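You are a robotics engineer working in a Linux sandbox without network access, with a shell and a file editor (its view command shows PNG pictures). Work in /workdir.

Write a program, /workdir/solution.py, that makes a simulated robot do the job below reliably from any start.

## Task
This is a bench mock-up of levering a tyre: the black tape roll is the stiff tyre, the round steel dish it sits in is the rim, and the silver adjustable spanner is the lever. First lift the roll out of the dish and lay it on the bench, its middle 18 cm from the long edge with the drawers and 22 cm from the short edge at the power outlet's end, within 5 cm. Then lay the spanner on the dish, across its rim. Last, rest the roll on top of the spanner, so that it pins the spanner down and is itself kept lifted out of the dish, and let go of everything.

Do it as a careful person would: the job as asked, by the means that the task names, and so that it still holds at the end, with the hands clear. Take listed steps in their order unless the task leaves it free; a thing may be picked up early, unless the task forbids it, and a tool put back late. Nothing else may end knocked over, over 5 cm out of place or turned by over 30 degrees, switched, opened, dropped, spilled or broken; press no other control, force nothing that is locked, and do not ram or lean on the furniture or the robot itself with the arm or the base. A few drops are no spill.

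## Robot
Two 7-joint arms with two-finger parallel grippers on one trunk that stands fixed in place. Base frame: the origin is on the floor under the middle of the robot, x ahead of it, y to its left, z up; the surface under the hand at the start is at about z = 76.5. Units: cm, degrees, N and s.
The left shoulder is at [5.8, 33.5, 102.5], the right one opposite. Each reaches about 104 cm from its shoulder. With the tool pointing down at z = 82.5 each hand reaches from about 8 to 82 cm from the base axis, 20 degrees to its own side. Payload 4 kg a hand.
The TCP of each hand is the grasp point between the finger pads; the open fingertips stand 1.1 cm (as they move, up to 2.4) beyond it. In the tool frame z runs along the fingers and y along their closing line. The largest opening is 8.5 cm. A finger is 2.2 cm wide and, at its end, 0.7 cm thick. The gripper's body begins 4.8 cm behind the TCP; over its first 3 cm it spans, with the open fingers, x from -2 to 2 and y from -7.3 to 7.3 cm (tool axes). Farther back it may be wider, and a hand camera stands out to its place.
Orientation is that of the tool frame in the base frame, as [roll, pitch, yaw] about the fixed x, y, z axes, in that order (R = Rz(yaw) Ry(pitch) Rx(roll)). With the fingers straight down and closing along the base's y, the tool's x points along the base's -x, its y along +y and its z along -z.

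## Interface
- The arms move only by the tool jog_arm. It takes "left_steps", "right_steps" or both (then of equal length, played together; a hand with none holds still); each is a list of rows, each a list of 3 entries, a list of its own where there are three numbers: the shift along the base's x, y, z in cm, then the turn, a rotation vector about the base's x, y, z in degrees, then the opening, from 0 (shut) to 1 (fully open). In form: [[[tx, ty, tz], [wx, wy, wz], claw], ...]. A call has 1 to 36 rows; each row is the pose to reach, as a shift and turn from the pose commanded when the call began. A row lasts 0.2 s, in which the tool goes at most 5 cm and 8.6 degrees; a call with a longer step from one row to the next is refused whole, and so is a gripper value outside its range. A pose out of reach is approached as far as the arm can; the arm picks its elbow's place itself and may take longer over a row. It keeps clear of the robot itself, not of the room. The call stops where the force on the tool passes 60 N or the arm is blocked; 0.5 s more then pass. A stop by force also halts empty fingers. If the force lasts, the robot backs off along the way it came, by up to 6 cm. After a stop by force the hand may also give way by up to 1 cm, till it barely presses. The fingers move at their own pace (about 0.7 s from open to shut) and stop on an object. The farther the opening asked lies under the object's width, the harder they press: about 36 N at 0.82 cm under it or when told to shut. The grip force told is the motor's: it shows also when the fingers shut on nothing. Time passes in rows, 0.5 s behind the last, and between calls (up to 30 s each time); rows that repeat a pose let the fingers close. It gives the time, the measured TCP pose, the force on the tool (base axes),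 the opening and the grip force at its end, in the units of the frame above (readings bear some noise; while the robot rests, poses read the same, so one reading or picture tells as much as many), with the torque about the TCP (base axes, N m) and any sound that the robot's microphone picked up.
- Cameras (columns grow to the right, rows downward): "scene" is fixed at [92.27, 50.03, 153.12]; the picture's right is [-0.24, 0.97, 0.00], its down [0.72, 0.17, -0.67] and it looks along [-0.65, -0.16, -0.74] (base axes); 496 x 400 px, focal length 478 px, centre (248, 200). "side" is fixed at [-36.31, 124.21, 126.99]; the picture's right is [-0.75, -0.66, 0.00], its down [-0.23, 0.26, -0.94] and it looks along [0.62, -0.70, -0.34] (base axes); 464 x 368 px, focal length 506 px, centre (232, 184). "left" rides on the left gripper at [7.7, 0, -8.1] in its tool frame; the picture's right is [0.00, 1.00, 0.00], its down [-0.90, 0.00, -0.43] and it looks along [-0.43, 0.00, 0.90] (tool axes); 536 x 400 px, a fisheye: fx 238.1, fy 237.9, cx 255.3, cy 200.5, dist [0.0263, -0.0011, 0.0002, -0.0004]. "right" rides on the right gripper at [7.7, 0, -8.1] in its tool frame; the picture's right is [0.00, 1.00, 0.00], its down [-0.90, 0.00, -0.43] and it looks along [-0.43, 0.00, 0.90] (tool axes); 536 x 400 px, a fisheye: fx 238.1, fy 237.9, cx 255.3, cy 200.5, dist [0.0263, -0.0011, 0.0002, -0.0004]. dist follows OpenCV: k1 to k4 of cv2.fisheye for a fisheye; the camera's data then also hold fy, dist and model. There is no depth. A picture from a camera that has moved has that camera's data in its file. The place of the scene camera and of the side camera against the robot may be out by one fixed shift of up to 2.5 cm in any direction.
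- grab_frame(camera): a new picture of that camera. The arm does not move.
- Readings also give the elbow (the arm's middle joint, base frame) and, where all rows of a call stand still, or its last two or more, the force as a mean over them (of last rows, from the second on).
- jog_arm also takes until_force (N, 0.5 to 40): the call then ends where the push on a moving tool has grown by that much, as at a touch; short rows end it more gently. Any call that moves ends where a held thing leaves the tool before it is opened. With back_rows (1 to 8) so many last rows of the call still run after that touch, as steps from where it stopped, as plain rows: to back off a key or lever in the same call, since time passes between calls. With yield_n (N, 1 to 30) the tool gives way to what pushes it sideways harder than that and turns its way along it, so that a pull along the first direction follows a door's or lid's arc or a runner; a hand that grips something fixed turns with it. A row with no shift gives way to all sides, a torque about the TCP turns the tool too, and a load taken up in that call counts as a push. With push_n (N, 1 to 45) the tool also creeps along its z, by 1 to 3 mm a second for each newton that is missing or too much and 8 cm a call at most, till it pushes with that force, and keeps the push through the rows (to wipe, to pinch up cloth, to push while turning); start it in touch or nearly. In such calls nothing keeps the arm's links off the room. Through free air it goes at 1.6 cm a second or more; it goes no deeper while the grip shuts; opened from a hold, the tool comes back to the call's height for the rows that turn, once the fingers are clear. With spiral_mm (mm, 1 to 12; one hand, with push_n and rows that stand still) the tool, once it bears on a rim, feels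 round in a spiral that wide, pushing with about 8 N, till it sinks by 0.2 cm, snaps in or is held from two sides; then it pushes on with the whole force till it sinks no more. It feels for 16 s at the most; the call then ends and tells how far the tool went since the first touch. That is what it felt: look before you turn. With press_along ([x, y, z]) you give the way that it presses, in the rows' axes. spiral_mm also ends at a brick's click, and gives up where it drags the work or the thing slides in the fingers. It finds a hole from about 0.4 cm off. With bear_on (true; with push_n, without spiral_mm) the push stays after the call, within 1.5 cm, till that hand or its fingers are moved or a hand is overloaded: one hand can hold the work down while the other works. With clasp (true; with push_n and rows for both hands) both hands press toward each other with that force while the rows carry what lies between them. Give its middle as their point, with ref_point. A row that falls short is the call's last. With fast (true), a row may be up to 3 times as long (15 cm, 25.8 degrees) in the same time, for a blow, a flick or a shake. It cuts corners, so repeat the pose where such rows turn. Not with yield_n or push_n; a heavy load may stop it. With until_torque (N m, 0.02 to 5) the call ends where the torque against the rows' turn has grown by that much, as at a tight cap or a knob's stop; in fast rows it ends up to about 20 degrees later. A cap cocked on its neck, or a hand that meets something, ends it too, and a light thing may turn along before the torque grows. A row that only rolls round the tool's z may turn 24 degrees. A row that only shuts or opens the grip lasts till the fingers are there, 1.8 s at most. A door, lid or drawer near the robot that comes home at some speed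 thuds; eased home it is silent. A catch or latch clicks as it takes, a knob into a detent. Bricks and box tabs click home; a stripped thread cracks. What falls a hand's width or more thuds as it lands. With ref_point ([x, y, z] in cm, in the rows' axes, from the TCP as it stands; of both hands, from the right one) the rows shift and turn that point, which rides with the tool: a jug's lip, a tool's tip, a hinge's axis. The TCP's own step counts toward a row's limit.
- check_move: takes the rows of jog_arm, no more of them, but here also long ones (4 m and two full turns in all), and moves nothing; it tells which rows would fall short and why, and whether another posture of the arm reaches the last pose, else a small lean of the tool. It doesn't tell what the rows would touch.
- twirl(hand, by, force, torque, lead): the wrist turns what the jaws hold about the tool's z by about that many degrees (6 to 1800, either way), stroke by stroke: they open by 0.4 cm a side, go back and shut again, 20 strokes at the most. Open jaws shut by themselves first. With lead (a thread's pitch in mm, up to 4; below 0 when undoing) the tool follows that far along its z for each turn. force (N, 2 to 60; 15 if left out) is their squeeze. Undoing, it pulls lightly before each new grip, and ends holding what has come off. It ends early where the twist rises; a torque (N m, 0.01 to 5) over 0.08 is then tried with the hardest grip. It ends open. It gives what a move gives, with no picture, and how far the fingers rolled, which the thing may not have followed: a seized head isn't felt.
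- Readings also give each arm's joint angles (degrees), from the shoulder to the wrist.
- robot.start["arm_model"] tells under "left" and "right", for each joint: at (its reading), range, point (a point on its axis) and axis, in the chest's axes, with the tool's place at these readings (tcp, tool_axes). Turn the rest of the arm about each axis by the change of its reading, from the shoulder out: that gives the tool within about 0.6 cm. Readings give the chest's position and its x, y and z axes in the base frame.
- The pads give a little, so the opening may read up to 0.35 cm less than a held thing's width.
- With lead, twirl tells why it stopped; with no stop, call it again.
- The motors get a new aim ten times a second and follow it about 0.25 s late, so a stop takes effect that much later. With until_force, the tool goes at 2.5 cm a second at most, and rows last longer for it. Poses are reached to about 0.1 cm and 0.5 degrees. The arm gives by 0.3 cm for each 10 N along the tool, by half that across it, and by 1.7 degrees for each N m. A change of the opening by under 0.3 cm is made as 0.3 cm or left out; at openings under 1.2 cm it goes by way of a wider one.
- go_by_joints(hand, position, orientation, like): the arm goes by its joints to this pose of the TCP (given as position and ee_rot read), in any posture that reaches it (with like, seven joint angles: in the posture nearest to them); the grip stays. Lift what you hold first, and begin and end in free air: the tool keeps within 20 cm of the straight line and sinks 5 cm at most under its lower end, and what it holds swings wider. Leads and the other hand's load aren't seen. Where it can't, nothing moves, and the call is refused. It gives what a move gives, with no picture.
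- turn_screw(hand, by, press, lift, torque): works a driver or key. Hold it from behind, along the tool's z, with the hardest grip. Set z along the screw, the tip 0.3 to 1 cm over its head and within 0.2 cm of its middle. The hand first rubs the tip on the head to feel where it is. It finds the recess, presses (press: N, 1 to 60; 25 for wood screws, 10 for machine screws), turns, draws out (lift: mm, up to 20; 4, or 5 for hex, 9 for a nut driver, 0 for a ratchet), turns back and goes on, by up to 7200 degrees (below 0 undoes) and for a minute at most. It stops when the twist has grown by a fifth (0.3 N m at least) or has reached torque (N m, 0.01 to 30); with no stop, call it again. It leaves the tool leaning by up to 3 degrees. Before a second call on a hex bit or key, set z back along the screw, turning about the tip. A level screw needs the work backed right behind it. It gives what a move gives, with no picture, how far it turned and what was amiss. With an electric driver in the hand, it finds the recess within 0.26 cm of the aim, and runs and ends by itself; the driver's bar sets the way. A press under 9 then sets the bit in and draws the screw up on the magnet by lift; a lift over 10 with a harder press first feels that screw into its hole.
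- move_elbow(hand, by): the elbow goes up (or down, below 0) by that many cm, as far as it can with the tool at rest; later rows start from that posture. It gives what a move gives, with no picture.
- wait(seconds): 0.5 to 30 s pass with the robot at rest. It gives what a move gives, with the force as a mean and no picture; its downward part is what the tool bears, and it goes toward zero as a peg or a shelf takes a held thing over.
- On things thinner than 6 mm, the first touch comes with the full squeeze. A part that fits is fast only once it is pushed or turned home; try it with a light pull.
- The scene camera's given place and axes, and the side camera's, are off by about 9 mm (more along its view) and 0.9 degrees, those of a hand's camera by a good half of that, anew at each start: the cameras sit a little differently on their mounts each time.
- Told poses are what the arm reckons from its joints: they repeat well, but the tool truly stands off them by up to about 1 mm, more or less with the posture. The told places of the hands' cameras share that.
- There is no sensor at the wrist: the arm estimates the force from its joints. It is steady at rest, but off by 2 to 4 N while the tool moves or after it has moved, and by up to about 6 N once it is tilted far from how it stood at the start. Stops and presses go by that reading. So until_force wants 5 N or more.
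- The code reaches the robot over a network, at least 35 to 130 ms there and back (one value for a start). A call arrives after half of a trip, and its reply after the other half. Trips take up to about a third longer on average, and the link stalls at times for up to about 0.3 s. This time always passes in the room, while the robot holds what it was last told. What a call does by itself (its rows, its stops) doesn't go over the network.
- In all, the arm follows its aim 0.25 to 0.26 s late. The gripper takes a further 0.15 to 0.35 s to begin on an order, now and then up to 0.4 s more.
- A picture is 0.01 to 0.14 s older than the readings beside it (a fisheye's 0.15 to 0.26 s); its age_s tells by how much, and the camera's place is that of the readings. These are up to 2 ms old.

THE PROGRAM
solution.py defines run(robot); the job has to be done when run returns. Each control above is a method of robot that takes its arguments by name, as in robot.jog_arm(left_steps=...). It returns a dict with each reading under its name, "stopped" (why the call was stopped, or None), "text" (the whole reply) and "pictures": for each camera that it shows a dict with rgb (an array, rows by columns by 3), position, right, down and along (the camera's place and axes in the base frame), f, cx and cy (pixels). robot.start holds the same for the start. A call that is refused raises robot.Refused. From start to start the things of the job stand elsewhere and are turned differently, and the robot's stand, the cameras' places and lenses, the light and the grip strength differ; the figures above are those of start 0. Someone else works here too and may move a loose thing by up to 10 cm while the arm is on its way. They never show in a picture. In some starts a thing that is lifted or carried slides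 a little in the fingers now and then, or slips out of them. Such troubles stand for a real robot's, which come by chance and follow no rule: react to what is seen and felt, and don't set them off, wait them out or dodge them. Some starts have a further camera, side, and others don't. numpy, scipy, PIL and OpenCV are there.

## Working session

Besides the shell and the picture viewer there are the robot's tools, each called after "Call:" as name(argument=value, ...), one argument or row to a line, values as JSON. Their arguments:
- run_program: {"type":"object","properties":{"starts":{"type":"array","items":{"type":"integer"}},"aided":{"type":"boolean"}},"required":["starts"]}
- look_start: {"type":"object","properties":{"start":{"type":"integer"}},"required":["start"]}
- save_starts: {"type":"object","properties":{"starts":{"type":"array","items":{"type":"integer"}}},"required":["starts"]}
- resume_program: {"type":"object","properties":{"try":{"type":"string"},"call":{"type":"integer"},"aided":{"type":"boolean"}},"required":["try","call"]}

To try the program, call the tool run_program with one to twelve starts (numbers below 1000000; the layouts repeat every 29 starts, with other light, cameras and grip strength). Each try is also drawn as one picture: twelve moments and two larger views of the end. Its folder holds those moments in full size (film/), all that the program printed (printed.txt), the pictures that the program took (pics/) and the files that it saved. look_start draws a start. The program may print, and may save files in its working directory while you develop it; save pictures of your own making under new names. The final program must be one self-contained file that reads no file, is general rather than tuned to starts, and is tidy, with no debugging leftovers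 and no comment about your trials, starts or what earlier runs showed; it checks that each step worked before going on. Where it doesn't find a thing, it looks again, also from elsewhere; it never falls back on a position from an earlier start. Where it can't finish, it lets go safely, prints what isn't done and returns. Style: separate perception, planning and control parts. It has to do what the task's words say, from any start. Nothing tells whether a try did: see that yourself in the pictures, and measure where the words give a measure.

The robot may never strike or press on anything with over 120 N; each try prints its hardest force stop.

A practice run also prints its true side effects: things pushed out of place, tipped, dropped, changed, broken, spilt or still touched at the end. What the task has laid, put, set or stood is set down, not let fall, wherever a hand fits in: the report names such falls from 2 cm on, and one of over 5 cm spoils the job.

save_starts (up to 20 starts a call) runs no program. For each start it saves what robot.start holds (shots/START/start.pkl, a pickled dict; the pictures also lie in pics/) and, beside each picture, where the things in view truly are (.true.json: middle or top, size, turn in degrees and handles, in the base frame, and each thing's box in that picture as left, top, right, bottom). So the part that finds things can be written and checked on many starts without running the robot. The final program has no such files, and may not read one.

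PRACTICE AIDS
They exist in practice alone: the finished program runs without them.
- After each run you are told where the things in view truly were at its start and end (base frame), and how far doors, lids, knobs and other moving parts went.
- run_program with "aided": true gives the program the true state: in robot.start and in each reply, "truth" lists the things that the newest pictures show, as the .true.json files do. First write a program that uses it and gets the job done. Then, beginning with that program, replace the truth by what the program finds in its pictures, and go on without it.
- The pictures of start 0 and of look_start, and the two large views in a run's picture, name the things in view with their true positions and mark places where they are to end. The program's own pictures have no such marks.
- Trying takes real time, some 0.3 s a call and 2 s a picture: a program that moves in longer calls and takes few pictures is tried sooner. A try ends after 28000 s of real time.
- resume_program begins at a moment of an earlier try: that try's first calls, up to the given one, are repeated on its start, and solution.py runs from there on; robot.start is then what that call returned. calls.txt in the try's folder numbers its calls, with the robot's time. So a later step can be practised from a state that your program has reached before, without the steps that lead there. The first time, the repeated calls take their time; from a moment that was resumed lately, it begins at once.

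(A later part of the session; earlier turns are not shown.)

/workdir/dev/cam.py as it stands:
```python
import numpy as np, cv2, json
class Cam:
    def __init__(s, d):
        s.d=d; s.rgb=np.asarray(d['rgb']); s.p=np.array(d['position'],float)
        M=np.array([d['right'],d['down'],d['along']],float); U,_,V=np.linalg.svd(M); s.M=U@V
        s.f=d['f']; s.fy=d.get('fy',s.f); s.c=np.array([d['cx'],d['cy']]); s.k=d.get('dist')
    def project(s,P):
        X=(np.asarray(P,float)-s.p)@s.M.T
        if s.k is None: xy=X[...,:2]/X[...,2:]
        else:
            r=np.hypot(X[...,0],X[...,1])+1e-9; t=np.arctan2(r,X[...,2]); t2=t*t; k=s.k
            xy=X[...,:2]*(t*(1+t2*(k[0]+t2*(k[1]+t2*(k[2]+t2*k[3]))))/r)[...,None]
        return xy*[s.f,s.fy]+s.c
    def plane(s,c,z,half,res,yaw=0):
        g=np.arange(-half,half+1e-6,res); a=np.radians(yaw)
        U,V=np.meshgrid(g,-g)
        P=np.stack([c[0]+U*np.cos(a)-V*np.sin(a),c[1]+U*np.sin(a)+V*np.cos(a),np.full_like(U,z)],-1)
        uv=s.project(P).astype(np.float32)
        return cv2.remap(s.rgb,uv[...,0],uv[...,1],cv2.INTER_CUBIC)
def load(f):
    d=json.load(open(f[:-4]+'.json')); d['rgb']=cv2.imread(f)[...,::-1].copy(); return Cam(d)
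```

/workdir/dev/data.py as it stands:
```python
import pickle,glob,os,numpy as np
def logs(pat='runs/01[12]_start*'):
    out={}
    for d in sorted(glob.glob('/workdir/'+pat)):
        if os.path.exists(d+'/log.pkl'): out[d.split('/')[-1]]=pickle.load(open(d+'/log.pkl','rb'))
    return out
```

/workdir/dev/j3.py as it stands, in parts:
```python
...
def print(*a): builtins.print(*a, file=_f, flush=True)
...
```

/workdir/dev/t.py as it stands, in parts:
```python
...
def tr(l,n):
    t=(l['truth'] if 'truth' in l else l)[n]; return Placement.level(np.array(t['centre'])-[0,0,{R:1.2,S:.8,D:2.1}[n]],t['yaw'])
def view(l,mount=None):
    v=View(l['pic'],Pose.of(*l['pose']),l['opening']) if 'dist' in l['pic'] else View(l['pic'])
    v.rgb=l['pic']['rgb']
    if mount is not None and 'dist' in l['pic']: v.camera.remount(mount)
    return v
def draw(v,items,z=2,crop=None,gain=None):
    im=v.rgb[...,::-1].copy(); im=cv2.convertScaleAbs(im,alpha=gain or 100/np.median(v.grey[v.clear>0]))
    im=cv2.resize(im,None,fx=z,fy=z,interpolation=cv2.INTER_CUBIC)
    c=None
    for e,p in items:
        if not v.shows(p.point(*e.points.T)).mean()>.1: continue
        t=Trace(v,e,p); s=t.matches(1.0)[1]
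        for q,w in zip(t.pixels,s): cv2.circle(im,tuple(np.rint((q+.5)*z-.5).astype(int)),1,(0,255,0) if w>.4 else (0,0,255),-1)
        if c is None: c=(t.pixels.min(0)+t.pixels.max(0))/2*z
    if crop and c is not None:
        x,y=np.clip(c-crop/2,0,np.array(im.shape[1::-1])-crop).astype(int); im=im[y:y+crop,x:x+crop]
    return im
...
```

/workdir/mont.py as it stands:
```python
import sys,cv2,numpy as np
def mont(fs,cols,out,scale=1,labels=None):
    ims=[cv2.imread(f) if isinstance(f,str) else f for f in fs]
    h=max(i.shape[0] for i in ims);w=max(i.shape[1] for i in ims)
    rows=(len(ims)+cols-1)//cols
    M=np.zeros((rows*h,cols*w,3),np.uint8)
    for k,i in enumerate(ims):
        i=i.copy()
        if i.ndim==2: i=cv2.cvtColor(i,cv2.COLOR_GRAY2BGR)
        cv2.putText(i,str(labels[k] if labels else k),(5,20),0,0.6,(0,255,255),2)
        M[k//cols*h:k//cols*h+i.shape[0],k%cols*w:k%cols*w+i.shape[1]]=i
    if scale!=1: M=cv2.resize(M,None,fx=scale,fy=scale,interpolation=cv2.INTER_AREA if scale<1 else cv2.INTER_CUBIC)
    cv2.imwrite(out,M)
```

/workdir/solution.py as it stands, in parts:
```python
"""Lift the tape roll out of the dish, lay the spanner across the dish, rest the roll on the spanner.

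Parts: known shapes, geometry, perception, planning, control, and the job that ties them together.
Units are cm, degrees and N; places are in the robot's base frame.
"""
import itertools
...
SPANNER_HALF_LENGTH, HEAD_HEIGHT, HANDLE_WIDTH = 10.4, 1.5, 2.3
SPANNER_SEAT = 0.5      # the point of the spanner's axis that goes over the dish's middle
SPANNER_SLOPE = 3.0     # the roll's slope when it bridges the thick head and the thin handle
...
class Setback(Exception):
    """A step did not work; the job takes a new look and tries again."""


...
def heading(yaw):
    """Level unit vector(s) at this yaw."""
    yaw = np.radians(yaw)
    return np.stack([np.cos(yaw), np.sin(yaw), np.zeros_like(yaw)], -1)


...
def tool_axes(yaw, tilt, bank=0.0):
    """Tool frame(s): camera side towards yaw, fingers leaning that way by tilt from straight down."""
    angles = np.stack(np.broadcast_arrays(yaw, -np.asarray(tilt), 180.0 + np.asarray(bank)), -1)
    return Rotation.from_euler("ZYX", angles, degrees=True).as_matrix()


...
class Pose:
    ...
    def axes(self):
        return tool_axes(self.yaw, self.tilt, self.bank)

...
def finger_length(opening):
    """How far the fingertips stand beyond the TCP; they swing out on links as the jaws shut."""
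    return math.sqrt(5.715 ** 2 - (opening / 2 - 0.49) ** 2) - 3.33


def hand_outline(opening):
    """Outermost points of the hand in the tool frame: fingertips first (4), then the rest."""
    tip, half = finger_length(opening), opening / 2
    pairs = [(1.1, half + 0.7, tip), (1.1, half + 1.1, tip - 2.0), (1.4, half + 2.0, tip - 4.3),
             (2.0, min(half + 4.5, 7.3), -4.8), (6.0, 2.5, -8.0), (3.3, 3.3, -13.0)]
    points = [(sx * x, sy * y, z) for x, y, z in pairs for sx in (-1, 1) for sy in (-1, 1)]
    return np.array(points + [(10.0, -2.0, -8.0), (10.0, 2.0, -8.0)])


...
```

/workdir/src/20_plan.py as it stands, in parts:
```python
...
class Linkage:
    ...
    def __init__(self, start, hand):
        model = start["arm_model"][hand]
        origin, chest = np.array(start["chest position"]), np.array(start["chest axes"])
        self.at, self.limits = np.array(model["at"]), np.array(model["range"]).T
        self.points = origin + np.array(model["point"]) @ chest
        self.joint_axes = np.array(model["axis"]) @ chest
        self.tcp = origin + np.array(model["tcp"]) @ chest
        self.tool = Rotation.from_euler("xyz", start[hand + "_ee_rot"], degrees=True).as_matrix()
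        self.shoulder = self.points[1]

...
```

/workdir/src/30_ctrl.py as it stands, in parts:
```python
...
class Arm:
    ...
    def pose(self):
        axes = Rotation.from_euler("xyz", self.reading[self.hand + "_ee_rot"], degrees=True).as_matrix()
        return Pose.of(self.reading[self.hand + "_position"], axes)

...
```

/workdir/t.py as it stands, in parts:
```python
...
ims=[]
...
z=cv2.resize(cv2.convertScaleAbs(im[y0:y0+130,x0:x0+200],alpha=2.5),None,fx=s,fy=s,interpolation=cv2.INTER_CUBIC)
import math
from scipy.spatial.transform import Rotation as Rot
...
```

View /workdir/v/b.png

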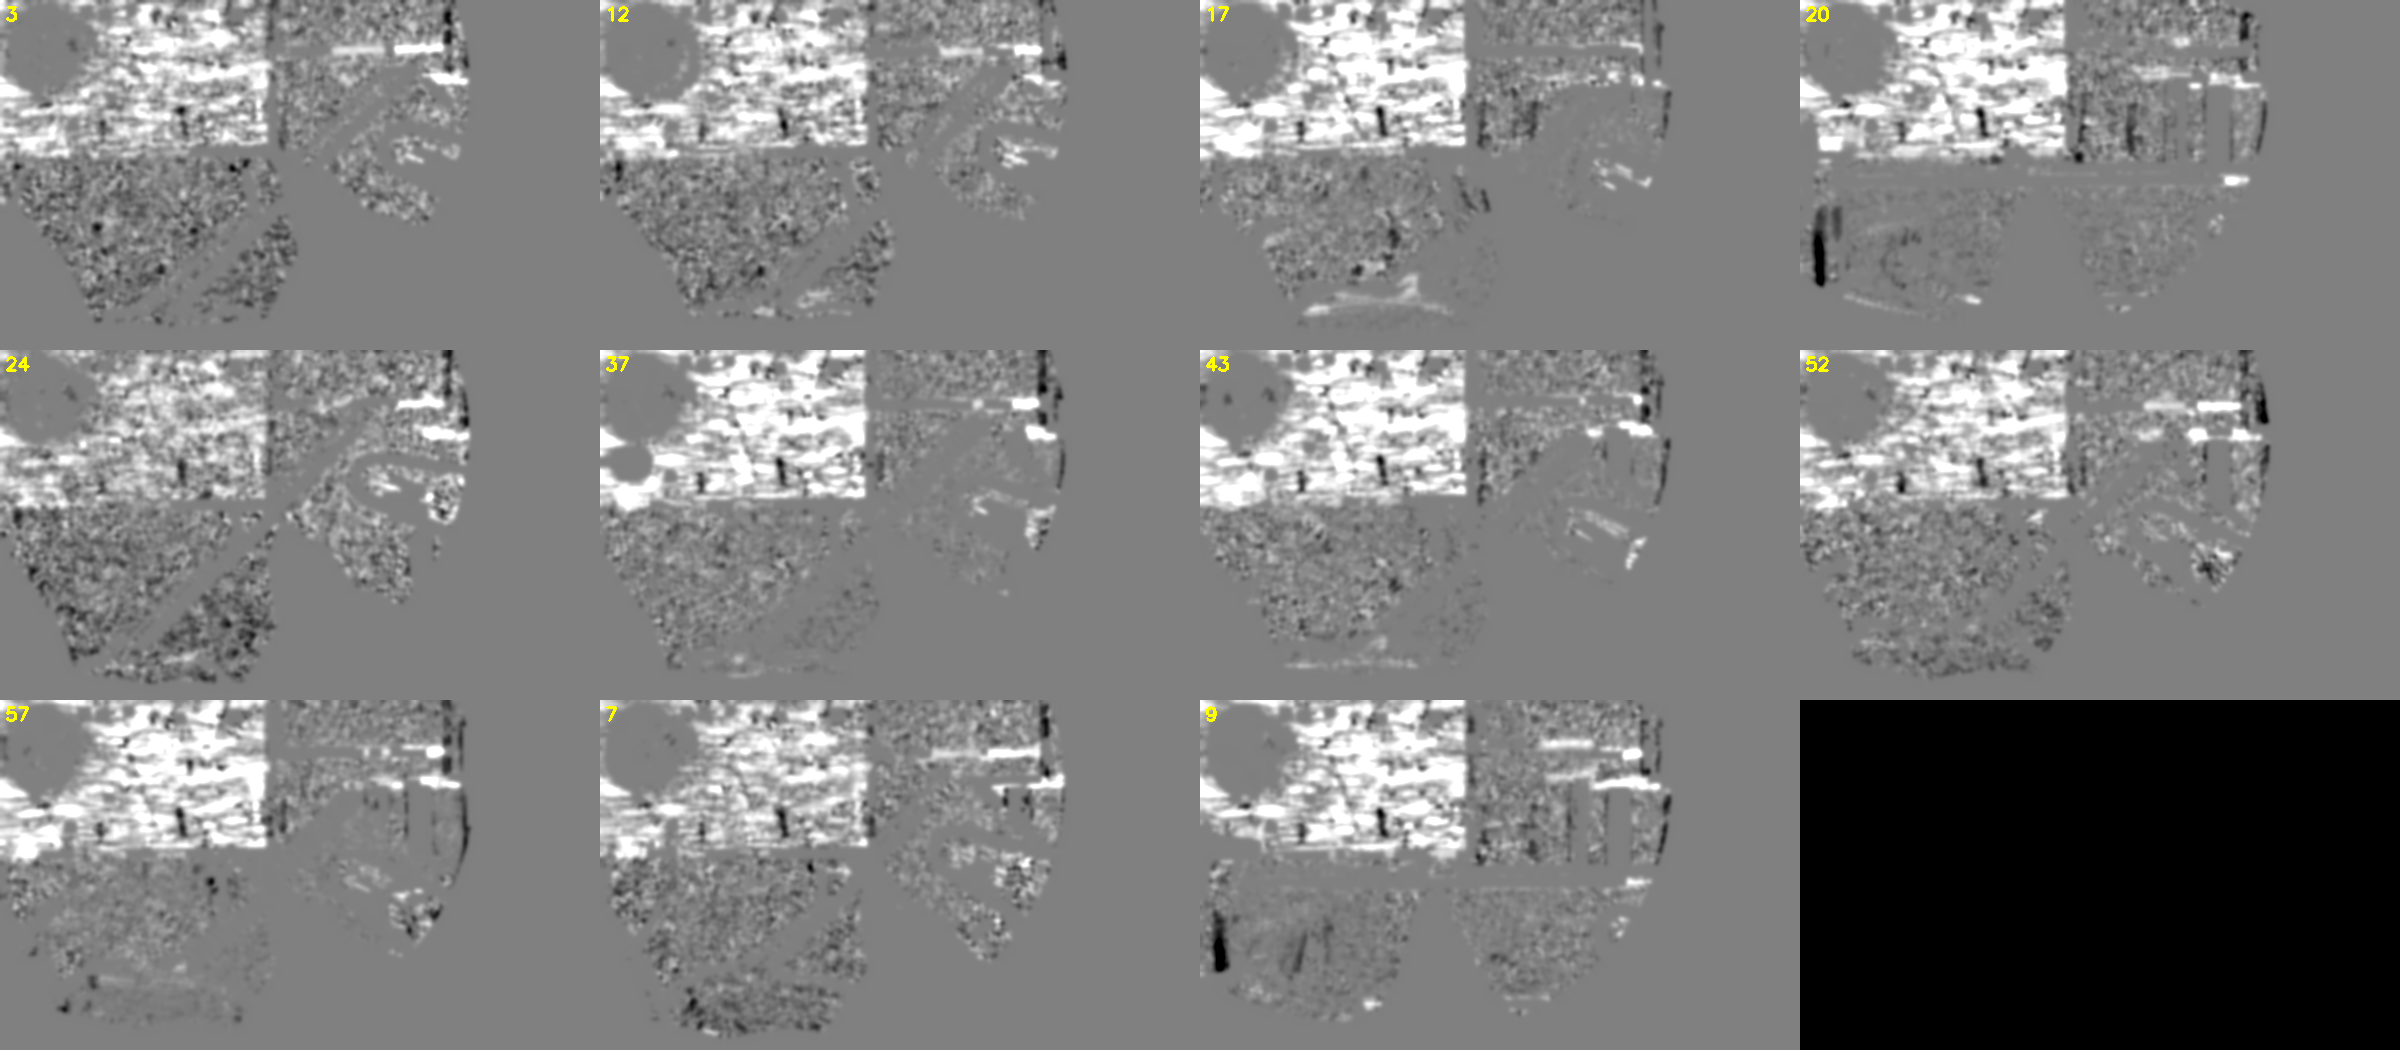

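```bash
cd /workdir && cat > src/00_head.py <<'E'
"""Lift the tape roll out of the dish, lay the spanner across the dish, rest the roll on the spanner.

Parts: known sizes, geometry, perception, planning, control, and the job that ties them together.
Units are cm, degrees and N; places are in the robot's base frame.
"""
import math
from dataclasses import dataclass, replace

import cv2
import numpy as np
import scipy.fft
from scipy.optimize import least_squares
from scipy.spatial.transform import Rotation

# ======================================================================================
# Known sizes
# ======================================================================================

BENCH_Z = 76.5
REST_FROM_FRONT, REST_FROM_END = 18.0, 22.0     # where the roll is to be laid on the bench

ROLL_OUTER, ROLL_INNER, ROLL_HEIGHT = 5.6, 3.8, 2.4
ROLL_GRIP_RADIUS, ROLL_GRIP_WIDTH = 4.62, 1.96  # middle and width of the wall between flat pads

DISH_RADIUS, DISH_HEIGHT, DISH_FLOOR = 7.68, 4.2, 1.4
DISH_SLACK = 0.57       # how far a centred roll can slide in the dish

HANDLE_WIDTH, HEAD_HEIGHT = 2.2, 1.5
SPANNER_SEAT = 0.5      # the point of the spanner's axis that goes over the dish's middle
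STACK_HEIGHT = 1.1      # of the roll's underside, at its middle, over the spanner's
STACK_SLOPE = 3.0       # of the roll when it bridges the thick head and the thin handle

FULL_OPENING = 8.5
WRIST_TO_TCP = 31.0
CAMERA_AT = np.array([7.7, 0.0, -8.1])          # hand camera in the tool frame
CAMERA_PITCH = 25.5                             # it looks straight down at this tilt of the tool

UP = np.array([0.0, 0.0, 1.0])


class Setback(Exception):
    """A step did not work; the job takes a new look and tries again."""


# ======================================================================================
# Geometry
# ======================================================================================

def wrap(angle):
    return (angle + 180.0) % 360.0 - 180.0


def heading(yaw):
    """Level unit vector(s) at this yaw."""
    yaw = np.radians(yaw)
    return np.stack([np.cos(yaw), np.sin(yaw), np.zeros_like(yaw)], -1)


def yaw_of(vector):
    vector = np.asarray(vector)
    return np.degrees(np.arctan2(vector[..., 1], vector[..., 0]))


def at_height(point, z):
    return np.array([point[0], point[1], z], float)


def level_gap(a, b):
    return np.linalg.norm((np.asarray(a) - b)[..., :2], axis=-1)


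def turn_matrix(vector):
    return Rotation.from_rotvec(vector, degrees=True).as_matrix()


def tool_axes(yaw, tilt, bank=0.0):
    """Tool frame(s): camera side towards yaw, fingers leaning that way by tilt from straight down."""
    angles = np.stack(np.broadcast_arrays(yaw, -np.asarray(tilt), 180.0 + np.asarray(bank)), -1)
    return Rotation.from_euler("ZYX", angles, degrees=True).as_matrix()


@dataclass(frozen=True)
class Frame:
    """A place and three axes (the columns of the matrix)."""
    at: np.ndarray
    axes: np.ndarray

    @classmethod
    def level(cls, at, yaw=0.0, **more):
        return cls(np.array(at, float), turn_matrix(yaw * UP), **more)

    @property
    def yaw(self):
        return float(yaw_of(self.axes[:, 0]))

    @property
    def lean(self):
        return math.degrees(math.acos(min(1.0, abs(self.axes[2, 2]))))

    def point(self, x=0.0, y=0.0, z=0.0):
        return self.at + np.stack(np.broadcast_arrays(x, y, z), -1) @ self.axes.T

    def local(self, points):
        return (points - self.at) @ self.axes

    def shifted(self, by):
        return replace(self, at=self.at + by)

    def raised(self, by):
        return self.shifted(by * UP)

    def nudged(self, change):
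        """Shifted by change[:3] and turned by the rotation vector change[3:], both in its own axes."""
        return replace(self, at=self.point(*change[:3]), axes=self.axes @ turn_matrix(change[3:]))

    def carried(self, source, target):
        """Where this frame goes when it rides on another that moves from source to target."""
        return replace(self, at=target.point(*source.local(self.at)), axes=target.axes @ source.axes.T @ self.axes)


def tool_angles(pose):
    """Yaw, tilt and bank of a pose of the tool, as tool_axes takes them."""
    yaw, pitch, bank = Rotation.from_matrix(pose.axes * [1.0, -1.0, -1.0]).as_euler("ZYX", degrees=True)
    return np.array([yaw, -pitch, bank])


def finger_length(opening):
    """How far the fingertips stand beyond the TCP; they swing out on links as the jaws shut."""
    return math.sqrt(5.715 ** 2 - (opening / 2 - 0.49) ** 2) - 3.33


def hand_outline(opening):
    """Outermost points of the hand in the tool frame: fingertips first (4), then the rest."""
    tip, half = finger_length(opening), opening / 2
    pairs = [(1.1, half + 0.7, tip), (1.1, half + 1.1, tip - 2.0), (1.4, half + 2.0, tip - 4.3),
             (2.0, min(half + 4.5, 7.3), -4.8), (6.0, 2.5, -8.0), (3.3, 3.3, -13.0)]
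    points = [(sx * x, sy * y, z) for x, y, z in pairs for sx in (-1, 1) for sy in (-1, 1)]
    return np.array(points + [(10.0, -2.0, -8.0), (10.0, 2.0, -8.0)])


def hand_hulls(opening):
    """Convex pieces, in the tool frame, that together cover what the hand camera sees of the hand."""
    tip, half = finger_length(opening), opening / 2
    pieces = [[(1.2, half - 0.1, half + 0.9, tip + 0.1), (1.2, half - 0.1, half + 1.8, tip - 3.8)],
              [(1.5, half, half + 2.6, tip - 3.6), (2.0, 0.6, 2.2, -7.5)],
              [(1.5, half + 1.0, half + 3.2, tip - 3.8), (1.5, half + 2.5, half + 5.0, tip - 8.0)],
              [(3.2, 0.0, 4.0, -6.5), (3.2, 0.0, 4.0, -9.0)]]
    return [np.array([(sx * x, sy * y, z) for x, near, far, z in piece for sx in (-1, 1) for y in (near, far)])
            for piece in pieces for sy in (-1, 1)]


E
cat > src/10_see.py <<'E'
# ======================================================================================
# Perception: pictures
# ======================================================================================

class Camera:
    """Projects points of the base frame into a picture."""

    def __init__(self, picture):
        left, _, right = np.linalg.svd(np.array([picture["right"], picture["down"], picture["along"]]).T)
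        self.told = self.place = Frame(np.array(picture["position"], float), left @ right)
        self.focal = np.array([picture["f"], picture.get("fy", picture["f"])])
        self.centre = np.array([picture["cx"], picture["cy"]])
        self.fisheye = picture.get("dist")

    def remount(self, offset):
        """Allow for a camera that sits off its told place by this shift and turn."""
        self.place = self.told.nudged(offset)

    def project(self, points):
        local = self.place.local(points)
        flat, depth = local[..., :2], local[..., 2:]
        if self.fisheye is None:
            return flat / np.maximum(depth, 1e-3) * self.focal + self.centre
        radius = np.linalg.norm(flat, axis=-1, keepdims=True) + 1e-9
        angle = np.arctan2(radius, depth)
        bent = angle * np.polyval(np.r_[self.fisheye[::-1], 1.0], np.minimum(angle, 1.6) ** 2)
        return flat * bent / radius * self.focal + self.centre


def sample(image, pixels):
    flat = pixels.reshape(pixels.shape[0], -1, 2).astype(np.float32)
    values = cv2.remap(image, flat[..., 0], flat[..., 1], cv2.INTER_LINEAR, borderMode=cv2.BORDER_CONSTANT)
    return values.reshape(pixels.shape[:-1] + image.shape[2:])


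def slopes(image):
    """Brightness gradient per pixel, as complex numbers."""
    return (cv2.Scharr(image, cv2.CV_32F, 1, 0) + 1j * cv2.Scharr(image, cv2.CV_32F, 0, 1)) / 32.0


def lines(slope, faint):
    """Size (0 to 1): how clear an edge is. Angle: twice that of its normal, so that its sign drops out."""
    return slope ** 2 / (np.abs(slope) ** 2 + faint ** 2)


class View:
    """A grey picture, its camera, and the part of it that is clear to see."""

    def __init__(self, picture):
        self.camera = Camera(picture)
        self.grey = cv2.GaussianBlur(np.asarray(picture["rgb"], np.float32).mean(-1), (0, 0), 0.7)
        height, width = self.grey.shape
        self.clear = np.zeros((height, width), np.float32)
        self.clear[3:-3, 3:-3] = 1.0
        if self.camera.fisheye is not None:
            rows, columns = np.mgrid[:height, :width]
            self.clear[np.hypot(columns - width / 2, rows - height / 2) > width / 2 - 10] = 0.0
        slope = slopes(self.grey)
        self.slope = np.dstack([slope.real, slope.imag])
        self.faint = 1.5 * np.median(np.abs(slope)[self.clear > 0]) + 0.01

    def without(self, *hulls):
        """The same view with these convex sets of points blanked out."""
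        view = copy.copy(self)
        view.clear = self.clear.copy()
        for hull in hulls:
            cv2.fillConvexPoly(view.clear, cv2.convexHull(self.camera.project(hull).astype(np.int32)), 0.0)
        return view

    def shows(self, points):
        return sample(self.clear, self.camera.project(points)) > 0.99

    def from_above(self, points, steepest=90.0):
        """The brightness gradient on a level grid of points, in units of its median, and where it is in sight."""
        pixels, eye = self.camera.project(points), self.camera.place.at
        clear = sample(self.clear, pixels) > 0.99
        clear &= np.degrees(np.arctan2(level_gap(points, eye), eye[2] - points[..., 2])) < steepest
        clear = cv2.erode(clear.astype(np.uint8), np.ones((5, 5))) > 0
        slope = slopes(cv2.GaussianBlur(sample(self.grey, pixels), (0, 0), 0.6)) * clear
        return slope / (np.median(np.abs(slope)[clear]) + 1e-3 if clear.any() else 1.0), clear


# ======================================================================================
# Perception: the things' shapes, as edges
# ======================================================================================

@dataclass(frozen=True)
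class Edges:
    """Points on a thing's edges in its own frame, with the level direction out of the material at each.

    A lower edge shows only while its wall faces the camera. A shaded wall is darker than the top face.
    """
    points: np.ndarray
    outward: np.ndarray
    lower: np.ndarray
    shaded: np.ndarray

    @classmethod
    def along(cls, corners, height, spacing, lower=False, shaded=False):
        """Edges along a level path that has the material on its left."""
        corners = np.column_stack([corners, np.full(len(corners), height)])
        run = np.r_[0.0, np.cumsum(level_gap(corners[1:], corners[:-1]))]
        marks = np.linspace(0.0, run[-1], round(run[-1] / spacing) + 1)
        path = np.column_stack([np.interp(marks, run, column) for column in corners.T])
        outward = np.cross(np.diff(path, axis=0), UP)
        outward /= np.linalg.norm(outward, axis=1, keepdims=True)
        return cls((path[1:] + path[:-1]) / 2, outward, np.full(len(outward), lower), np.full(len(outward), shaded))

    def __add__(self, other):
        return Edges(*[np.concatenate(pair) for pair in zip(vars(self).values(), vars(other).values())])

    def only(self, chosen):
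        return Edges(*[column[chosen] for column in vars(self).values()])

    def mirrored(self):
        return replace(self, points=self.points * [1.0, -1.0, 1.0], outward=self.outward * [1.0, -1.0, 1.0])

    def seen_from(self, eye):
        """The edges that show from a point of the thing's frame; shaded then marks only walls in sight."""
        faces = np.sum(self.outward * (eye - self.points), axis=1) > 0.0
        return replace(self, shaded=self.shaded & faces).only(faces | ~self.lower)


def circle(radius, hole=False, centre=(0.0, 0.0)):
    return centre + radius * heading(np.linspace(0.0, -360.0 if hole else 360.0, 181))[:, :2]


ROLL_EDGES = (Edges.along(circle(ROLL_OUTER), ROLL_HEIGHT, 0.35, shaded=True)
              + Edges.along(circle(ROLL_INNER, hole=True), ROLL_HEIGHT, 0.24, shaded=True)
              + Edges.along(circle(ROLL_OUTER), 0.0, 0.7, lower=True)
              + Edges.along(circle(ROLL_INNER, hole=True), 0.0, 0.7, lower=True))
DISH_EDGES = (Edges.along(circle(DISH_RADIUS), DISH_HEIGHT - 0.3, 0.35)
              + Edges.along(circle(DISH_RADIUS - 0.6, hole=True), DISH_HEIGHT - 0.3, 0.35))
SPANNER_EDGES = (
    Edges.along([(3.8, 1.15), (1.2, 0.85), (-4.0, 0.85), (-9.4, 0.95), (-10.1, 0.7), (-10.3, 0.0), (-10.1, -0.7),
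                 (-9.4, -0.95), (-4.0, -0.85), (1.2, -0.85), (4.4, -1.2)], 0.6, 0.45)
    + Edges.along([(6.45, -1.7), (6.1, -2.4), (4.9, -1.85), (4.45, -1.2), (3.9, -0.3), (3.6, 0.4), (4.05, 1.85),
                   (4.4, 2.3), (6.9, 2.7), (9.35, 2.05), (10.0, 1.25), (10.5, 0.55), (10.5, -0.25), (7.75, 0.75),
                   (7.35, -0.35), (10.05, -1.35), (9.8, -1.75), (8.05, -2.85), (7.2, -2.9), (6.75, -2.65),
                   (6.95, -1.75)], 1.1, 0.25)
    + Edges.along([(5.75, 1.3), (7.2, 0.8), (6.55, -1.1), (5.05, -0.6), (5.75, 1.3)], 1.25, 0.2)
    + Edges.along(circle(0.57, hole=True, centre=(-9.27, 0.0)), 0.8, 0.2))
CORNER_EDGES = Edges.along([(-55.0, 0.0), (0.0, 0.0), (0.0, 45.0)], 0.0, 0.6)


@dataclass(frozen=True)
class Thing(Frame):
    """A shape at a place (the middle of its underside), and how well the pictures bear that out."""
    edges: Edges = None
    score: float = 0.0

    @property
    def outline(self):
        return self.point(*self.edges.points.T)


@dataclass(frozen=True)
class Kind:
    """What is looked for. A play says how far a guess may be off: shifts, then turns, in the thing's axes."""
    name: str
    shapes: tuple           # one for each side that it can lie on
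    yaws: tuple
    floors: tuple           # heights over the bench on which it can lie level
    level_play: tuple
    free_play: tuple        # when it leans on something or hangs in the fingers
    least_score: float


DISH = Kind("dish", (DISH_EDGES,), (0.0,), (0.0,), (1, 1, 0, 0, 0, 0), None, 0.5)
ROLL = Kind("roll", (ROLL_EDGES,), (0.0,), (0.0, DISH_FLOOR), (1, 1, 0, 0, 0, 0), (1, 1, 1.5, 15, 15, 0), 0.5)
SPANNER = Kind("spanner", (SPANNER_EDGES, SPANNER_EDGES.mirrored()), tuple(range(0, 360, 4)), (0.0, DISH_HEIGHT),
               (1, 1, 0, 0, 0, 5), (1, 1, 1.5, 0.7, 10, 5), 0.5)


# ======================================================================================
# Perception: finding shapes in pictures
# ======================================================================================

class Trace:
    """The edges of a thing as one view should show them."""

    def __init__(self, view, thing):
        edges = thing.edges.seen_from(thing.local(view.camera.place.at))
        shown = view.shows(thing.point(*edges.points.T))
        self.view, self.edges, self.share = view, edges.only(shown), shown.mean()
        self.pixels = self.project(thing)
        run = view.camera.project(thing.point(*(self.edges.points + 0.05 * np.cross(UP, self.edges.outward)).T))
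        self.run = (run - self.pixels) / (np.linalg.norm(run - self.pixels, axis=1, keepdims=True) + 1e-9)
        self.across = self.run[:, ::-1] * [-1.0, 1.0]
        self.zoom = max(1.0, 20.0 / np.linalg.norm(thing.at - view.camera.place.at))

    def project(self, frame):
        return self.view.camera.project(frame.point(*self.edges.points.T))

    def matches(self, reach):
        """Pixels of the best brightness step within reach across each edge point, and how sure each is."""
        reach *= self.zoom
        offsets = 0.25 * np.arange(-round(4 * reach) - 1, round(4 * reach) + 2)
        pixels = self.pixels[:, None] + offsets[:, None] * self.across[:, None]
        slope = sum(sample(self.view.slope, pixels + k * self.run[:, None]) for k in (-1.5, 0.0, 1.5)) / 3.0
        step, stray = np.sum(slope * self.across[:, None], -1), np.sum(slope * self.run[:, None], -1)
        step = np.where(self.edges.shaded[:, None], np.maximum(-step, 0.0), np.abs(step))
        peak = (step[:, 1:-1] > step[:, :-2]) & (step[:, 1:-1] >= step[:, 2:])
        step, stray, offsets = step[:, 1:-1], stray[:, 1:-1], offsets[1:-1]
        sure = peak * step ** 2 / (step ** 2 + 4.0 * stray ** 2 + self.view.faint ** 2)
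        best = np.argmax(sure * step ** 0.3 * np.exp(-(offsets / reach) ** 2), axis=1)
        return self.pixels + offsets[best, None] * self.across, sure[np.arange(len(best)), best]


def traces_of(views, thing):
    return [Trace(view, thing) for view in views if view.shows(thing.outline[~thing.edges.lower]).mean() > 0.12]


def scored(views, thing):
    """The thing with, as its score, the share of its edges that the pictures show right where they should be."""
    traces = traces_of(views, thing)
    if not traces:
        return replace(thing, score=0.0)
    share = np.concatenate([trace.matches(1.0)[1] for trace in traces]).mean()
    return replace(thing, score=share * min(1.0, 3.0 * max(trace.share for trace in traces)))


def best_of(things):
    return max(things, key=lambda thing: thing.score)


def fit(views, guess, play, reaches=(5.0, 3.0, 2.0, 1.5)):
    """Moves a thing, within its play, till its edges lie on those of the pictures."""
    basis = np.diag(play)[np.flatnonzero(play)]
    values = np.zeros(len(basis))
    for reach in reaches:
        traces = traces_of(views, guess.nudged(values @ basis))
        found = [trace.matches(reach) for trace in traces]

        def misfit(trial):
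            thing, parts = guess.nudged(trial @ basis), [trial]
            for trace, (pixels, sure) in zip(traces, found):
                off = np.sum((trace.project(thing) - pixels) * trace.across, axis=1) / (0.3 * reach * trace.zoom)
                parts.append(sure * np.sign(off) * np.sqrt(np.log1p(off ** 2)))
            return np.concatenate(parts)

        values = least_squares(misfit, values, max_nfev=8).x
    return scored(views, guess.nudged(values @ basis))


def search(view, edges, middle, half_width, yaws=(0.0,), count=2, apart=1.0, cell=0.25):
    """The likeliest places of a level shape, at the middle's height and within half_width of it."""
    height = float(np.median(edges.points[:, 2]))
    margin = round(np.linalg.norm(edges.points[:, :2], axis=1).max() * 1.3 / cell)
    size = cv2.getOptimalDFTSize(2 * (round(half_width / cell) + margin))
    marks = (np.arange(size) - size // 2) * cell
    slope, _ = view.from_above(Frame.level(middle).point(marks, marks[:, None], height))
    spectrum = scipy.fft.fft2(lines(slope, 2.5).astype(np.complex64))
    best, best_yaw = np.full((size, size), -1.0), np.zeros((size, size))
    eye = view.camera.place.at - middle
    for yaw in yaws:
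        turned = Frame.level(np.zeros(3), yaw)
        seen = edges.seen_from(turned.local(eye))
        points, outward = turned.point(*seen.points.T), turned.point(*seen.outward.T)
        points += (eye - points) * ((height - points[:, 2:]) / (eye[2] - points[:, 2:]))
        columns, rows = np.rint(points[:, :2] / cell).astype(int).T % size
        template = np.zeros((size, size), np.complex64)
        np.add.at(template, (rows, columns), (outward[:, 0] + 1j * outward[:, 1]) ** 2 / len(points))
        score = scipy.fft.ifft2(spectrum * np.conj(scipy.fft.fft2(template))).real
        best_yaw[score > best] = yaw
        best = np.maximum(best, score)
    best[np.maximum(np.abs(marks), np.abs(marks[:, None])) > half_width] = -1.0
    found = []
    for _ in range(count):
        row, column = np.unravel_index(np.argmax(best), best.shape)
        found.append(Thing.level(middle + [marks[column], marks[row], 0.0], best_yaw[row, column],
                                 edges=edges, score=best[row, column]))
        best[np.hypot(marks - marks[column], marks[:, None] - marks[row]) < apart] = -1.0
    return found


def find(view, kind, near, half_width):
    """The best reading of where a thing is in a view: level on one of its floors, or else leaning."""
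    def guesses(floors):
        return [guess for floor in floors for edges in kind.shapes
                for guess in search(view, edges, at_height(near, BENCH_Z + floor), half_width, kind.yaws)]

    level = guesses(kind.floors)
    lying = best_of(fit([view], guess, kind.level_play) for guess in level)
    if kind.free_play is None:
        return lying
    starts = sorted(level + guesses((2.7, 5.3)), key=lambda guess: -guess.score)[:4]
    leaning = best_of(fit([view], guess.nudged([0, 0, 0, *turn, 0]), kind.free_play, (8.0, 5.0, 3.0, 2.0, 1.5))
                      for guess in starts for turn in leans(kind.free_play))
    sunk = leaning.outline[:, 2].min() < BENCH_Z - 1.0
    return leaning if leaning.score > lying.score + 0.08 and not sunk else lying


def leans(play):
    """Turns about a thing's x and y axes from which to start fitting it."""
    x, y = play[3:5]
    return [(0.0, 0.0), (0.0, y), (0.0, -y)] + [(x, 0.0), (-x, 0.0)] * (x > 5.0)


def mount_offset(views, roll):
    """How the hand camera sits off its told place, from several views of the level roll.

    Gives the offset, and the roll with a score that says how well the views then agree.
    """
    offset = np.zeros(6)
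    for half_width in (4.0, 0.5):
        seen = [best_of(fit([view], guess.raised(rise), (1, 1, 2, 0, 0, 0))
                        for guess in search(view, ROLL_EDGES, roll.at, half_width) for rise in (-0.8, 0.0, 0.8))
                for view in views]
        sights = [view.camera.place.local(thing.point(z=ROLL_HEIGHT)) for view, thing in zip(views, seen)]

        def misfit(values):
            top = at_height(values[6:], roll.at[2] + ROLL_HEIGHT)
            off = [(view.camera.told.nudged(values[:6]).local(top) - sight)
                   / [0.03, 0.03, 0.1 * max(1.0, sight[2] / 20.0) ** 6] for view, sight in zip(views, sights)]
            return np.r_[np.ravel(off), values[:6] / 0.5]

        solved = least_squares(misfit, np.r_[offset, roll.at[:2]]).x
        offset, roll = solved[:6], replace(roll, at=at_height(solved[6:], roll.at[2]))
        for view in views:
            view.camera.remount(offset)
    return offset, replace(roll, score=min(scored([view], roll).score for view in views))


def grain_map(views, points):
    """Fine, faint lines on a grid of points in the bench's plane, summed over the views; and their count."""
    grain, seen = 0.0, 0.0
    for view in views:
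        slope, clear = view.from_above(points, steepest=50.0)
        bold = cv2.dilate((np.abs(slope) > 5.0).astype(np.uint8), np.ones((9, 9))) > 0
        fine = slope - cv2.blur(slope.real, (9, 9)) - 1j * cv2.blur(slope.imag, (9, 9))
        grain, seen = grain + lines(fine, 1.0) * (clear & ~bold), seen + clear
    return grain, seen


def bench_frame(views, spot):
    """A frame at a spot on the bench: x along the grain, as the long edges run, y away from the robot's side."""
    marks = np.arange(-25.0, 25.0, 0.2)
    points = Frame.level(spot).point(marks, marks[:, None])
    normal = np.degrees(np.angle(grain_map(views, points)[0][level_gap(points, spot) > 11.0].sum())) / 2
    return Frame.level(spot, normal + (-90.0 if heading(normal) @ spot > 0 else 90.0))


def bench_corner(views, frame):
    """The near right corner of the bench: where the grain ends, made exact on the two edges."""
    along, back = np.arange(-10.0, 110.0, 0.2), np.arange(10.0, -60.0, -0.2)
    points = frame.point(along, back[:, None])
    grain, seen = grain_map(views, points)
    beside = (np.abs(along - 18.0) < 7.0) & (np.abs(back[:, None]) < 7.0)
    wood = -grain.real + 0.45 * seen * grain.real[beside].sum() / max(seen[beside].sum(), 1.0)
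    row, column = np.unravel_index(np.argmax(wood.cumsum(0).cumsum(1)), wood.shape)
    guess = Thing(points[row, column], frame.axes, CORNER_EDGES)
    corner = best_of(fit(views, guess.nudged([1.3, y, 0, 0, 0, 0]), (1, 1, 0, 0, 0, 1), (6.0, 4.0, 3.0, 2.0))
                     for y in (-1.2, -0.3, 0.6))
    end = CORNER_EDGES.points[:, 1] > 0.0
    return replace(corner, score=min(scored(views, replace(corner, edges=CORNER_EDGES.only(side))).score
                                     for side in (end, ~end)))


E
sed -i 's/^import math$/import copy\nimport math/' src/00_head.py
python3 - <<'E'
s=open('dev/t.py').read()
s=s.replace("return Placement.level(np.array(t['centre'])-[0,0,{R:1.2,S:.8,D:2.1}[n]],t['yaw'])","return Thing.level(np.array(t['centre'])-[0,0,{R:1.2,S:.8,D:2.1}[n]],t['yaw'] if n==S else 0,edges={R:ROLL_EDGES,S:SPANNER_EDGES,D:DISH_EDGES}[n])")
i=s.index('def view('); j=s.index('def draw(')
s=s[:i]+'''def view(l,mount=None):
    v=View(l['pic']); v.rgb=l['pic']['rgb']
    if 'dist' in l['pic']:
        if mount is not None: v.camera.remount(mount)
        v=v.without(*[Frame(*l['pose']).point(*h.T) for h in hand_hulls(l['opening'])])
    return v
'''+s[j:]
s=s.replace("for e,p in items:","for p in items:").replace("v.shows(p.point(*e.points.T))","v.shows(p.outline)").replace("Trace(v,e,p)","Trace(v,p)")
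open('dev/t.py','w').write(s)
E
cd dev && cat > p10.py <<'E'
from t import *
LL=logs(); M={}; res={}; ims=[];lab=[]
for n,L in LL.items():
    vs=[view(l) for l in L[:6]]; T=tr(L[0],R)
    off,roll=mount_offset(vs[:4],T.shifted([1,-1,0])); M[n]=off; bias=roll.at-T.at
    vs=[view(l,off) for l in L[:6]]; b=L[0]['truth'][B]; by=b['yaw']; goal=np.array(b['top'])+5*heading(by+90)-48*heading(by+180)
    c=bench_corner([vs[0]]+vs[4:],bench_frame(vs[:4],tr(L[0],D).at)); print(n,'%.2f'%roll.score,c.point(-22,18)-goal,'%.2f'%c.score)
    for l in L:
        if l['tag'] not in('rollview','rolllaid','spanview','spanlaid','stacked'): continue
        v=view(l,off); eye=at_height(v.camera.place.at,BENCH_Z)
        for K,N in((ROLL,R),(DISH,D),(SPANNER,S)):
            t0=time.time(); T=tr(l,N).shifted(bias); p=find(v,K,eye,15); e=np.linalg.norm(p.at-T.at)
            key=(K.name,l['tag'],'ok' if e<1 else 'near' if level_gap(T.at,eye)<10 else 'away')
            res.setdefault(key,[]).append((p.score,e,p.lean,time.time()-t0))
            if e>1 and p.score>.45: ims.append(draw(v,[p],.9)); lab.append(f'{n[9:]} {K.name} {p.score:.2f} z{p.at[2]-76.5:.1f} l{p.lean:.0f} e{e:.1f}')
for k in sorted(res):
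    r=np.array(res[k]); print(k,len(r),'score %.2f-%.2f'%(r[:,0].min(),r[:,0].max()),'err',r[:,1].max().round(2),'lean',r[:,2].max().round(1),'t',r[:,3].mean().round(1))
pickle.dump(M,open('mounts.pkl','wb'))
print(len(ims))
if ims: mont(ims[:12],4,'../v/a.png',1,lab)
E
python3 p10.py
```

```text
011_start3 0.63 [-0.09 -0.18  0.  ] 0.58
012_start12 0.51 [-0.03 -0.1   0.  ] 0.53
012_start17 0.76 [ 0.24 -0.03  0.  ] 0.72
012_start20 0.74 [0.04 0.05 0.  ] 0.65
012_start24 0.48 [ 0.09 -0.12  0.  ] 0.52
012_start37 0.73 [0.21 0.08 0.  ] 0.69
012_start43 0.72 [0.18 0.08 0.  ] 0.69
012_start52 0.61 [ 0.12 -0.05  0.  ] 0.62
012_start57 0.67 [0.17 0.08 0.  ] 0.66
012_start7 0.55 [-0.03 -0.16  0.  ] 0.57
012_start9 0.51 [-0.18  0.15  0.  ] 0.56
('dish', 'rolllaid', 'away') 11 score 0.24-0.30 err 36.09 lean 0.0 t 0.0
('dish', 'rollview', 'away') 8 score 0.21-0.28 err 36.09 lean 0.0 t 0.0
('dish', 'rollview', 'ok') 11 score 0.73-0.87 err 0.12 lean 0.0 t 0.0
('dish', 'spanlaid', 'ok') 8 score 0.53-0.66 err 0.15 lean 0.0 t 0.0
('dish', 'spanview', 'away') 12 score 0.17-0.39 err 40.42 lean 0.0 t 0.0
('dish', 'spanview', 'ok') 1 score 0.58-0.58 err 0.06 lean 0.0 t 0.0
('dish', 'stacked', 'ok') 8 score 0.37-0.52 err 0.83 lean 0.0 t 0.0
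('roll', 'rolllaid', 'ok') 11 score 0.65-0.76 err 0.31 lean 0.7 t 0.7
('roll', 'rollview', 'ok') 19 score 0.71-0.91 err 0.21 lean 0.0 t 0.7
('roll', 'spanlaid', 'away') 5 score 0.22-0.77 err 22.05 lean 17.3 t 0.7
('roll', 'spanlaid', 'ok') 3 score 0.80-0.84 err 0.42 lean 0.8 t 0.7
('roll', 'spanview', 'away') 13 score 0.16-0.34 err 62.31 lean 18.2 t 0.7
('roll', 'stacked', 'ok') 8 score 0.73-0.84 err 0.22 lean 3.2 t 0.7
('spanner', 'rolllaid', 'away') 11 score 0.23-0.32 err 60.62 lean 6.8 t 1.2
('spanner', 'rollview', 'away') 19 score 0.25-0.78 err 37.61 lean 2.0 t 1.1
('spanner', 'spanlaid', 'ok') 8 score 0.61-0.79 err 0.34 lean 0.3 t 1.2
('spanner', 'spanview', 'ok') 13 score 0.75-0.87 err 0.32 lean 0.0 t 1.1
('spanner', 'stacked', 'ok') 8 score 0.49-0.62 err 0.31 lean 0.0 t 1.1
3
```

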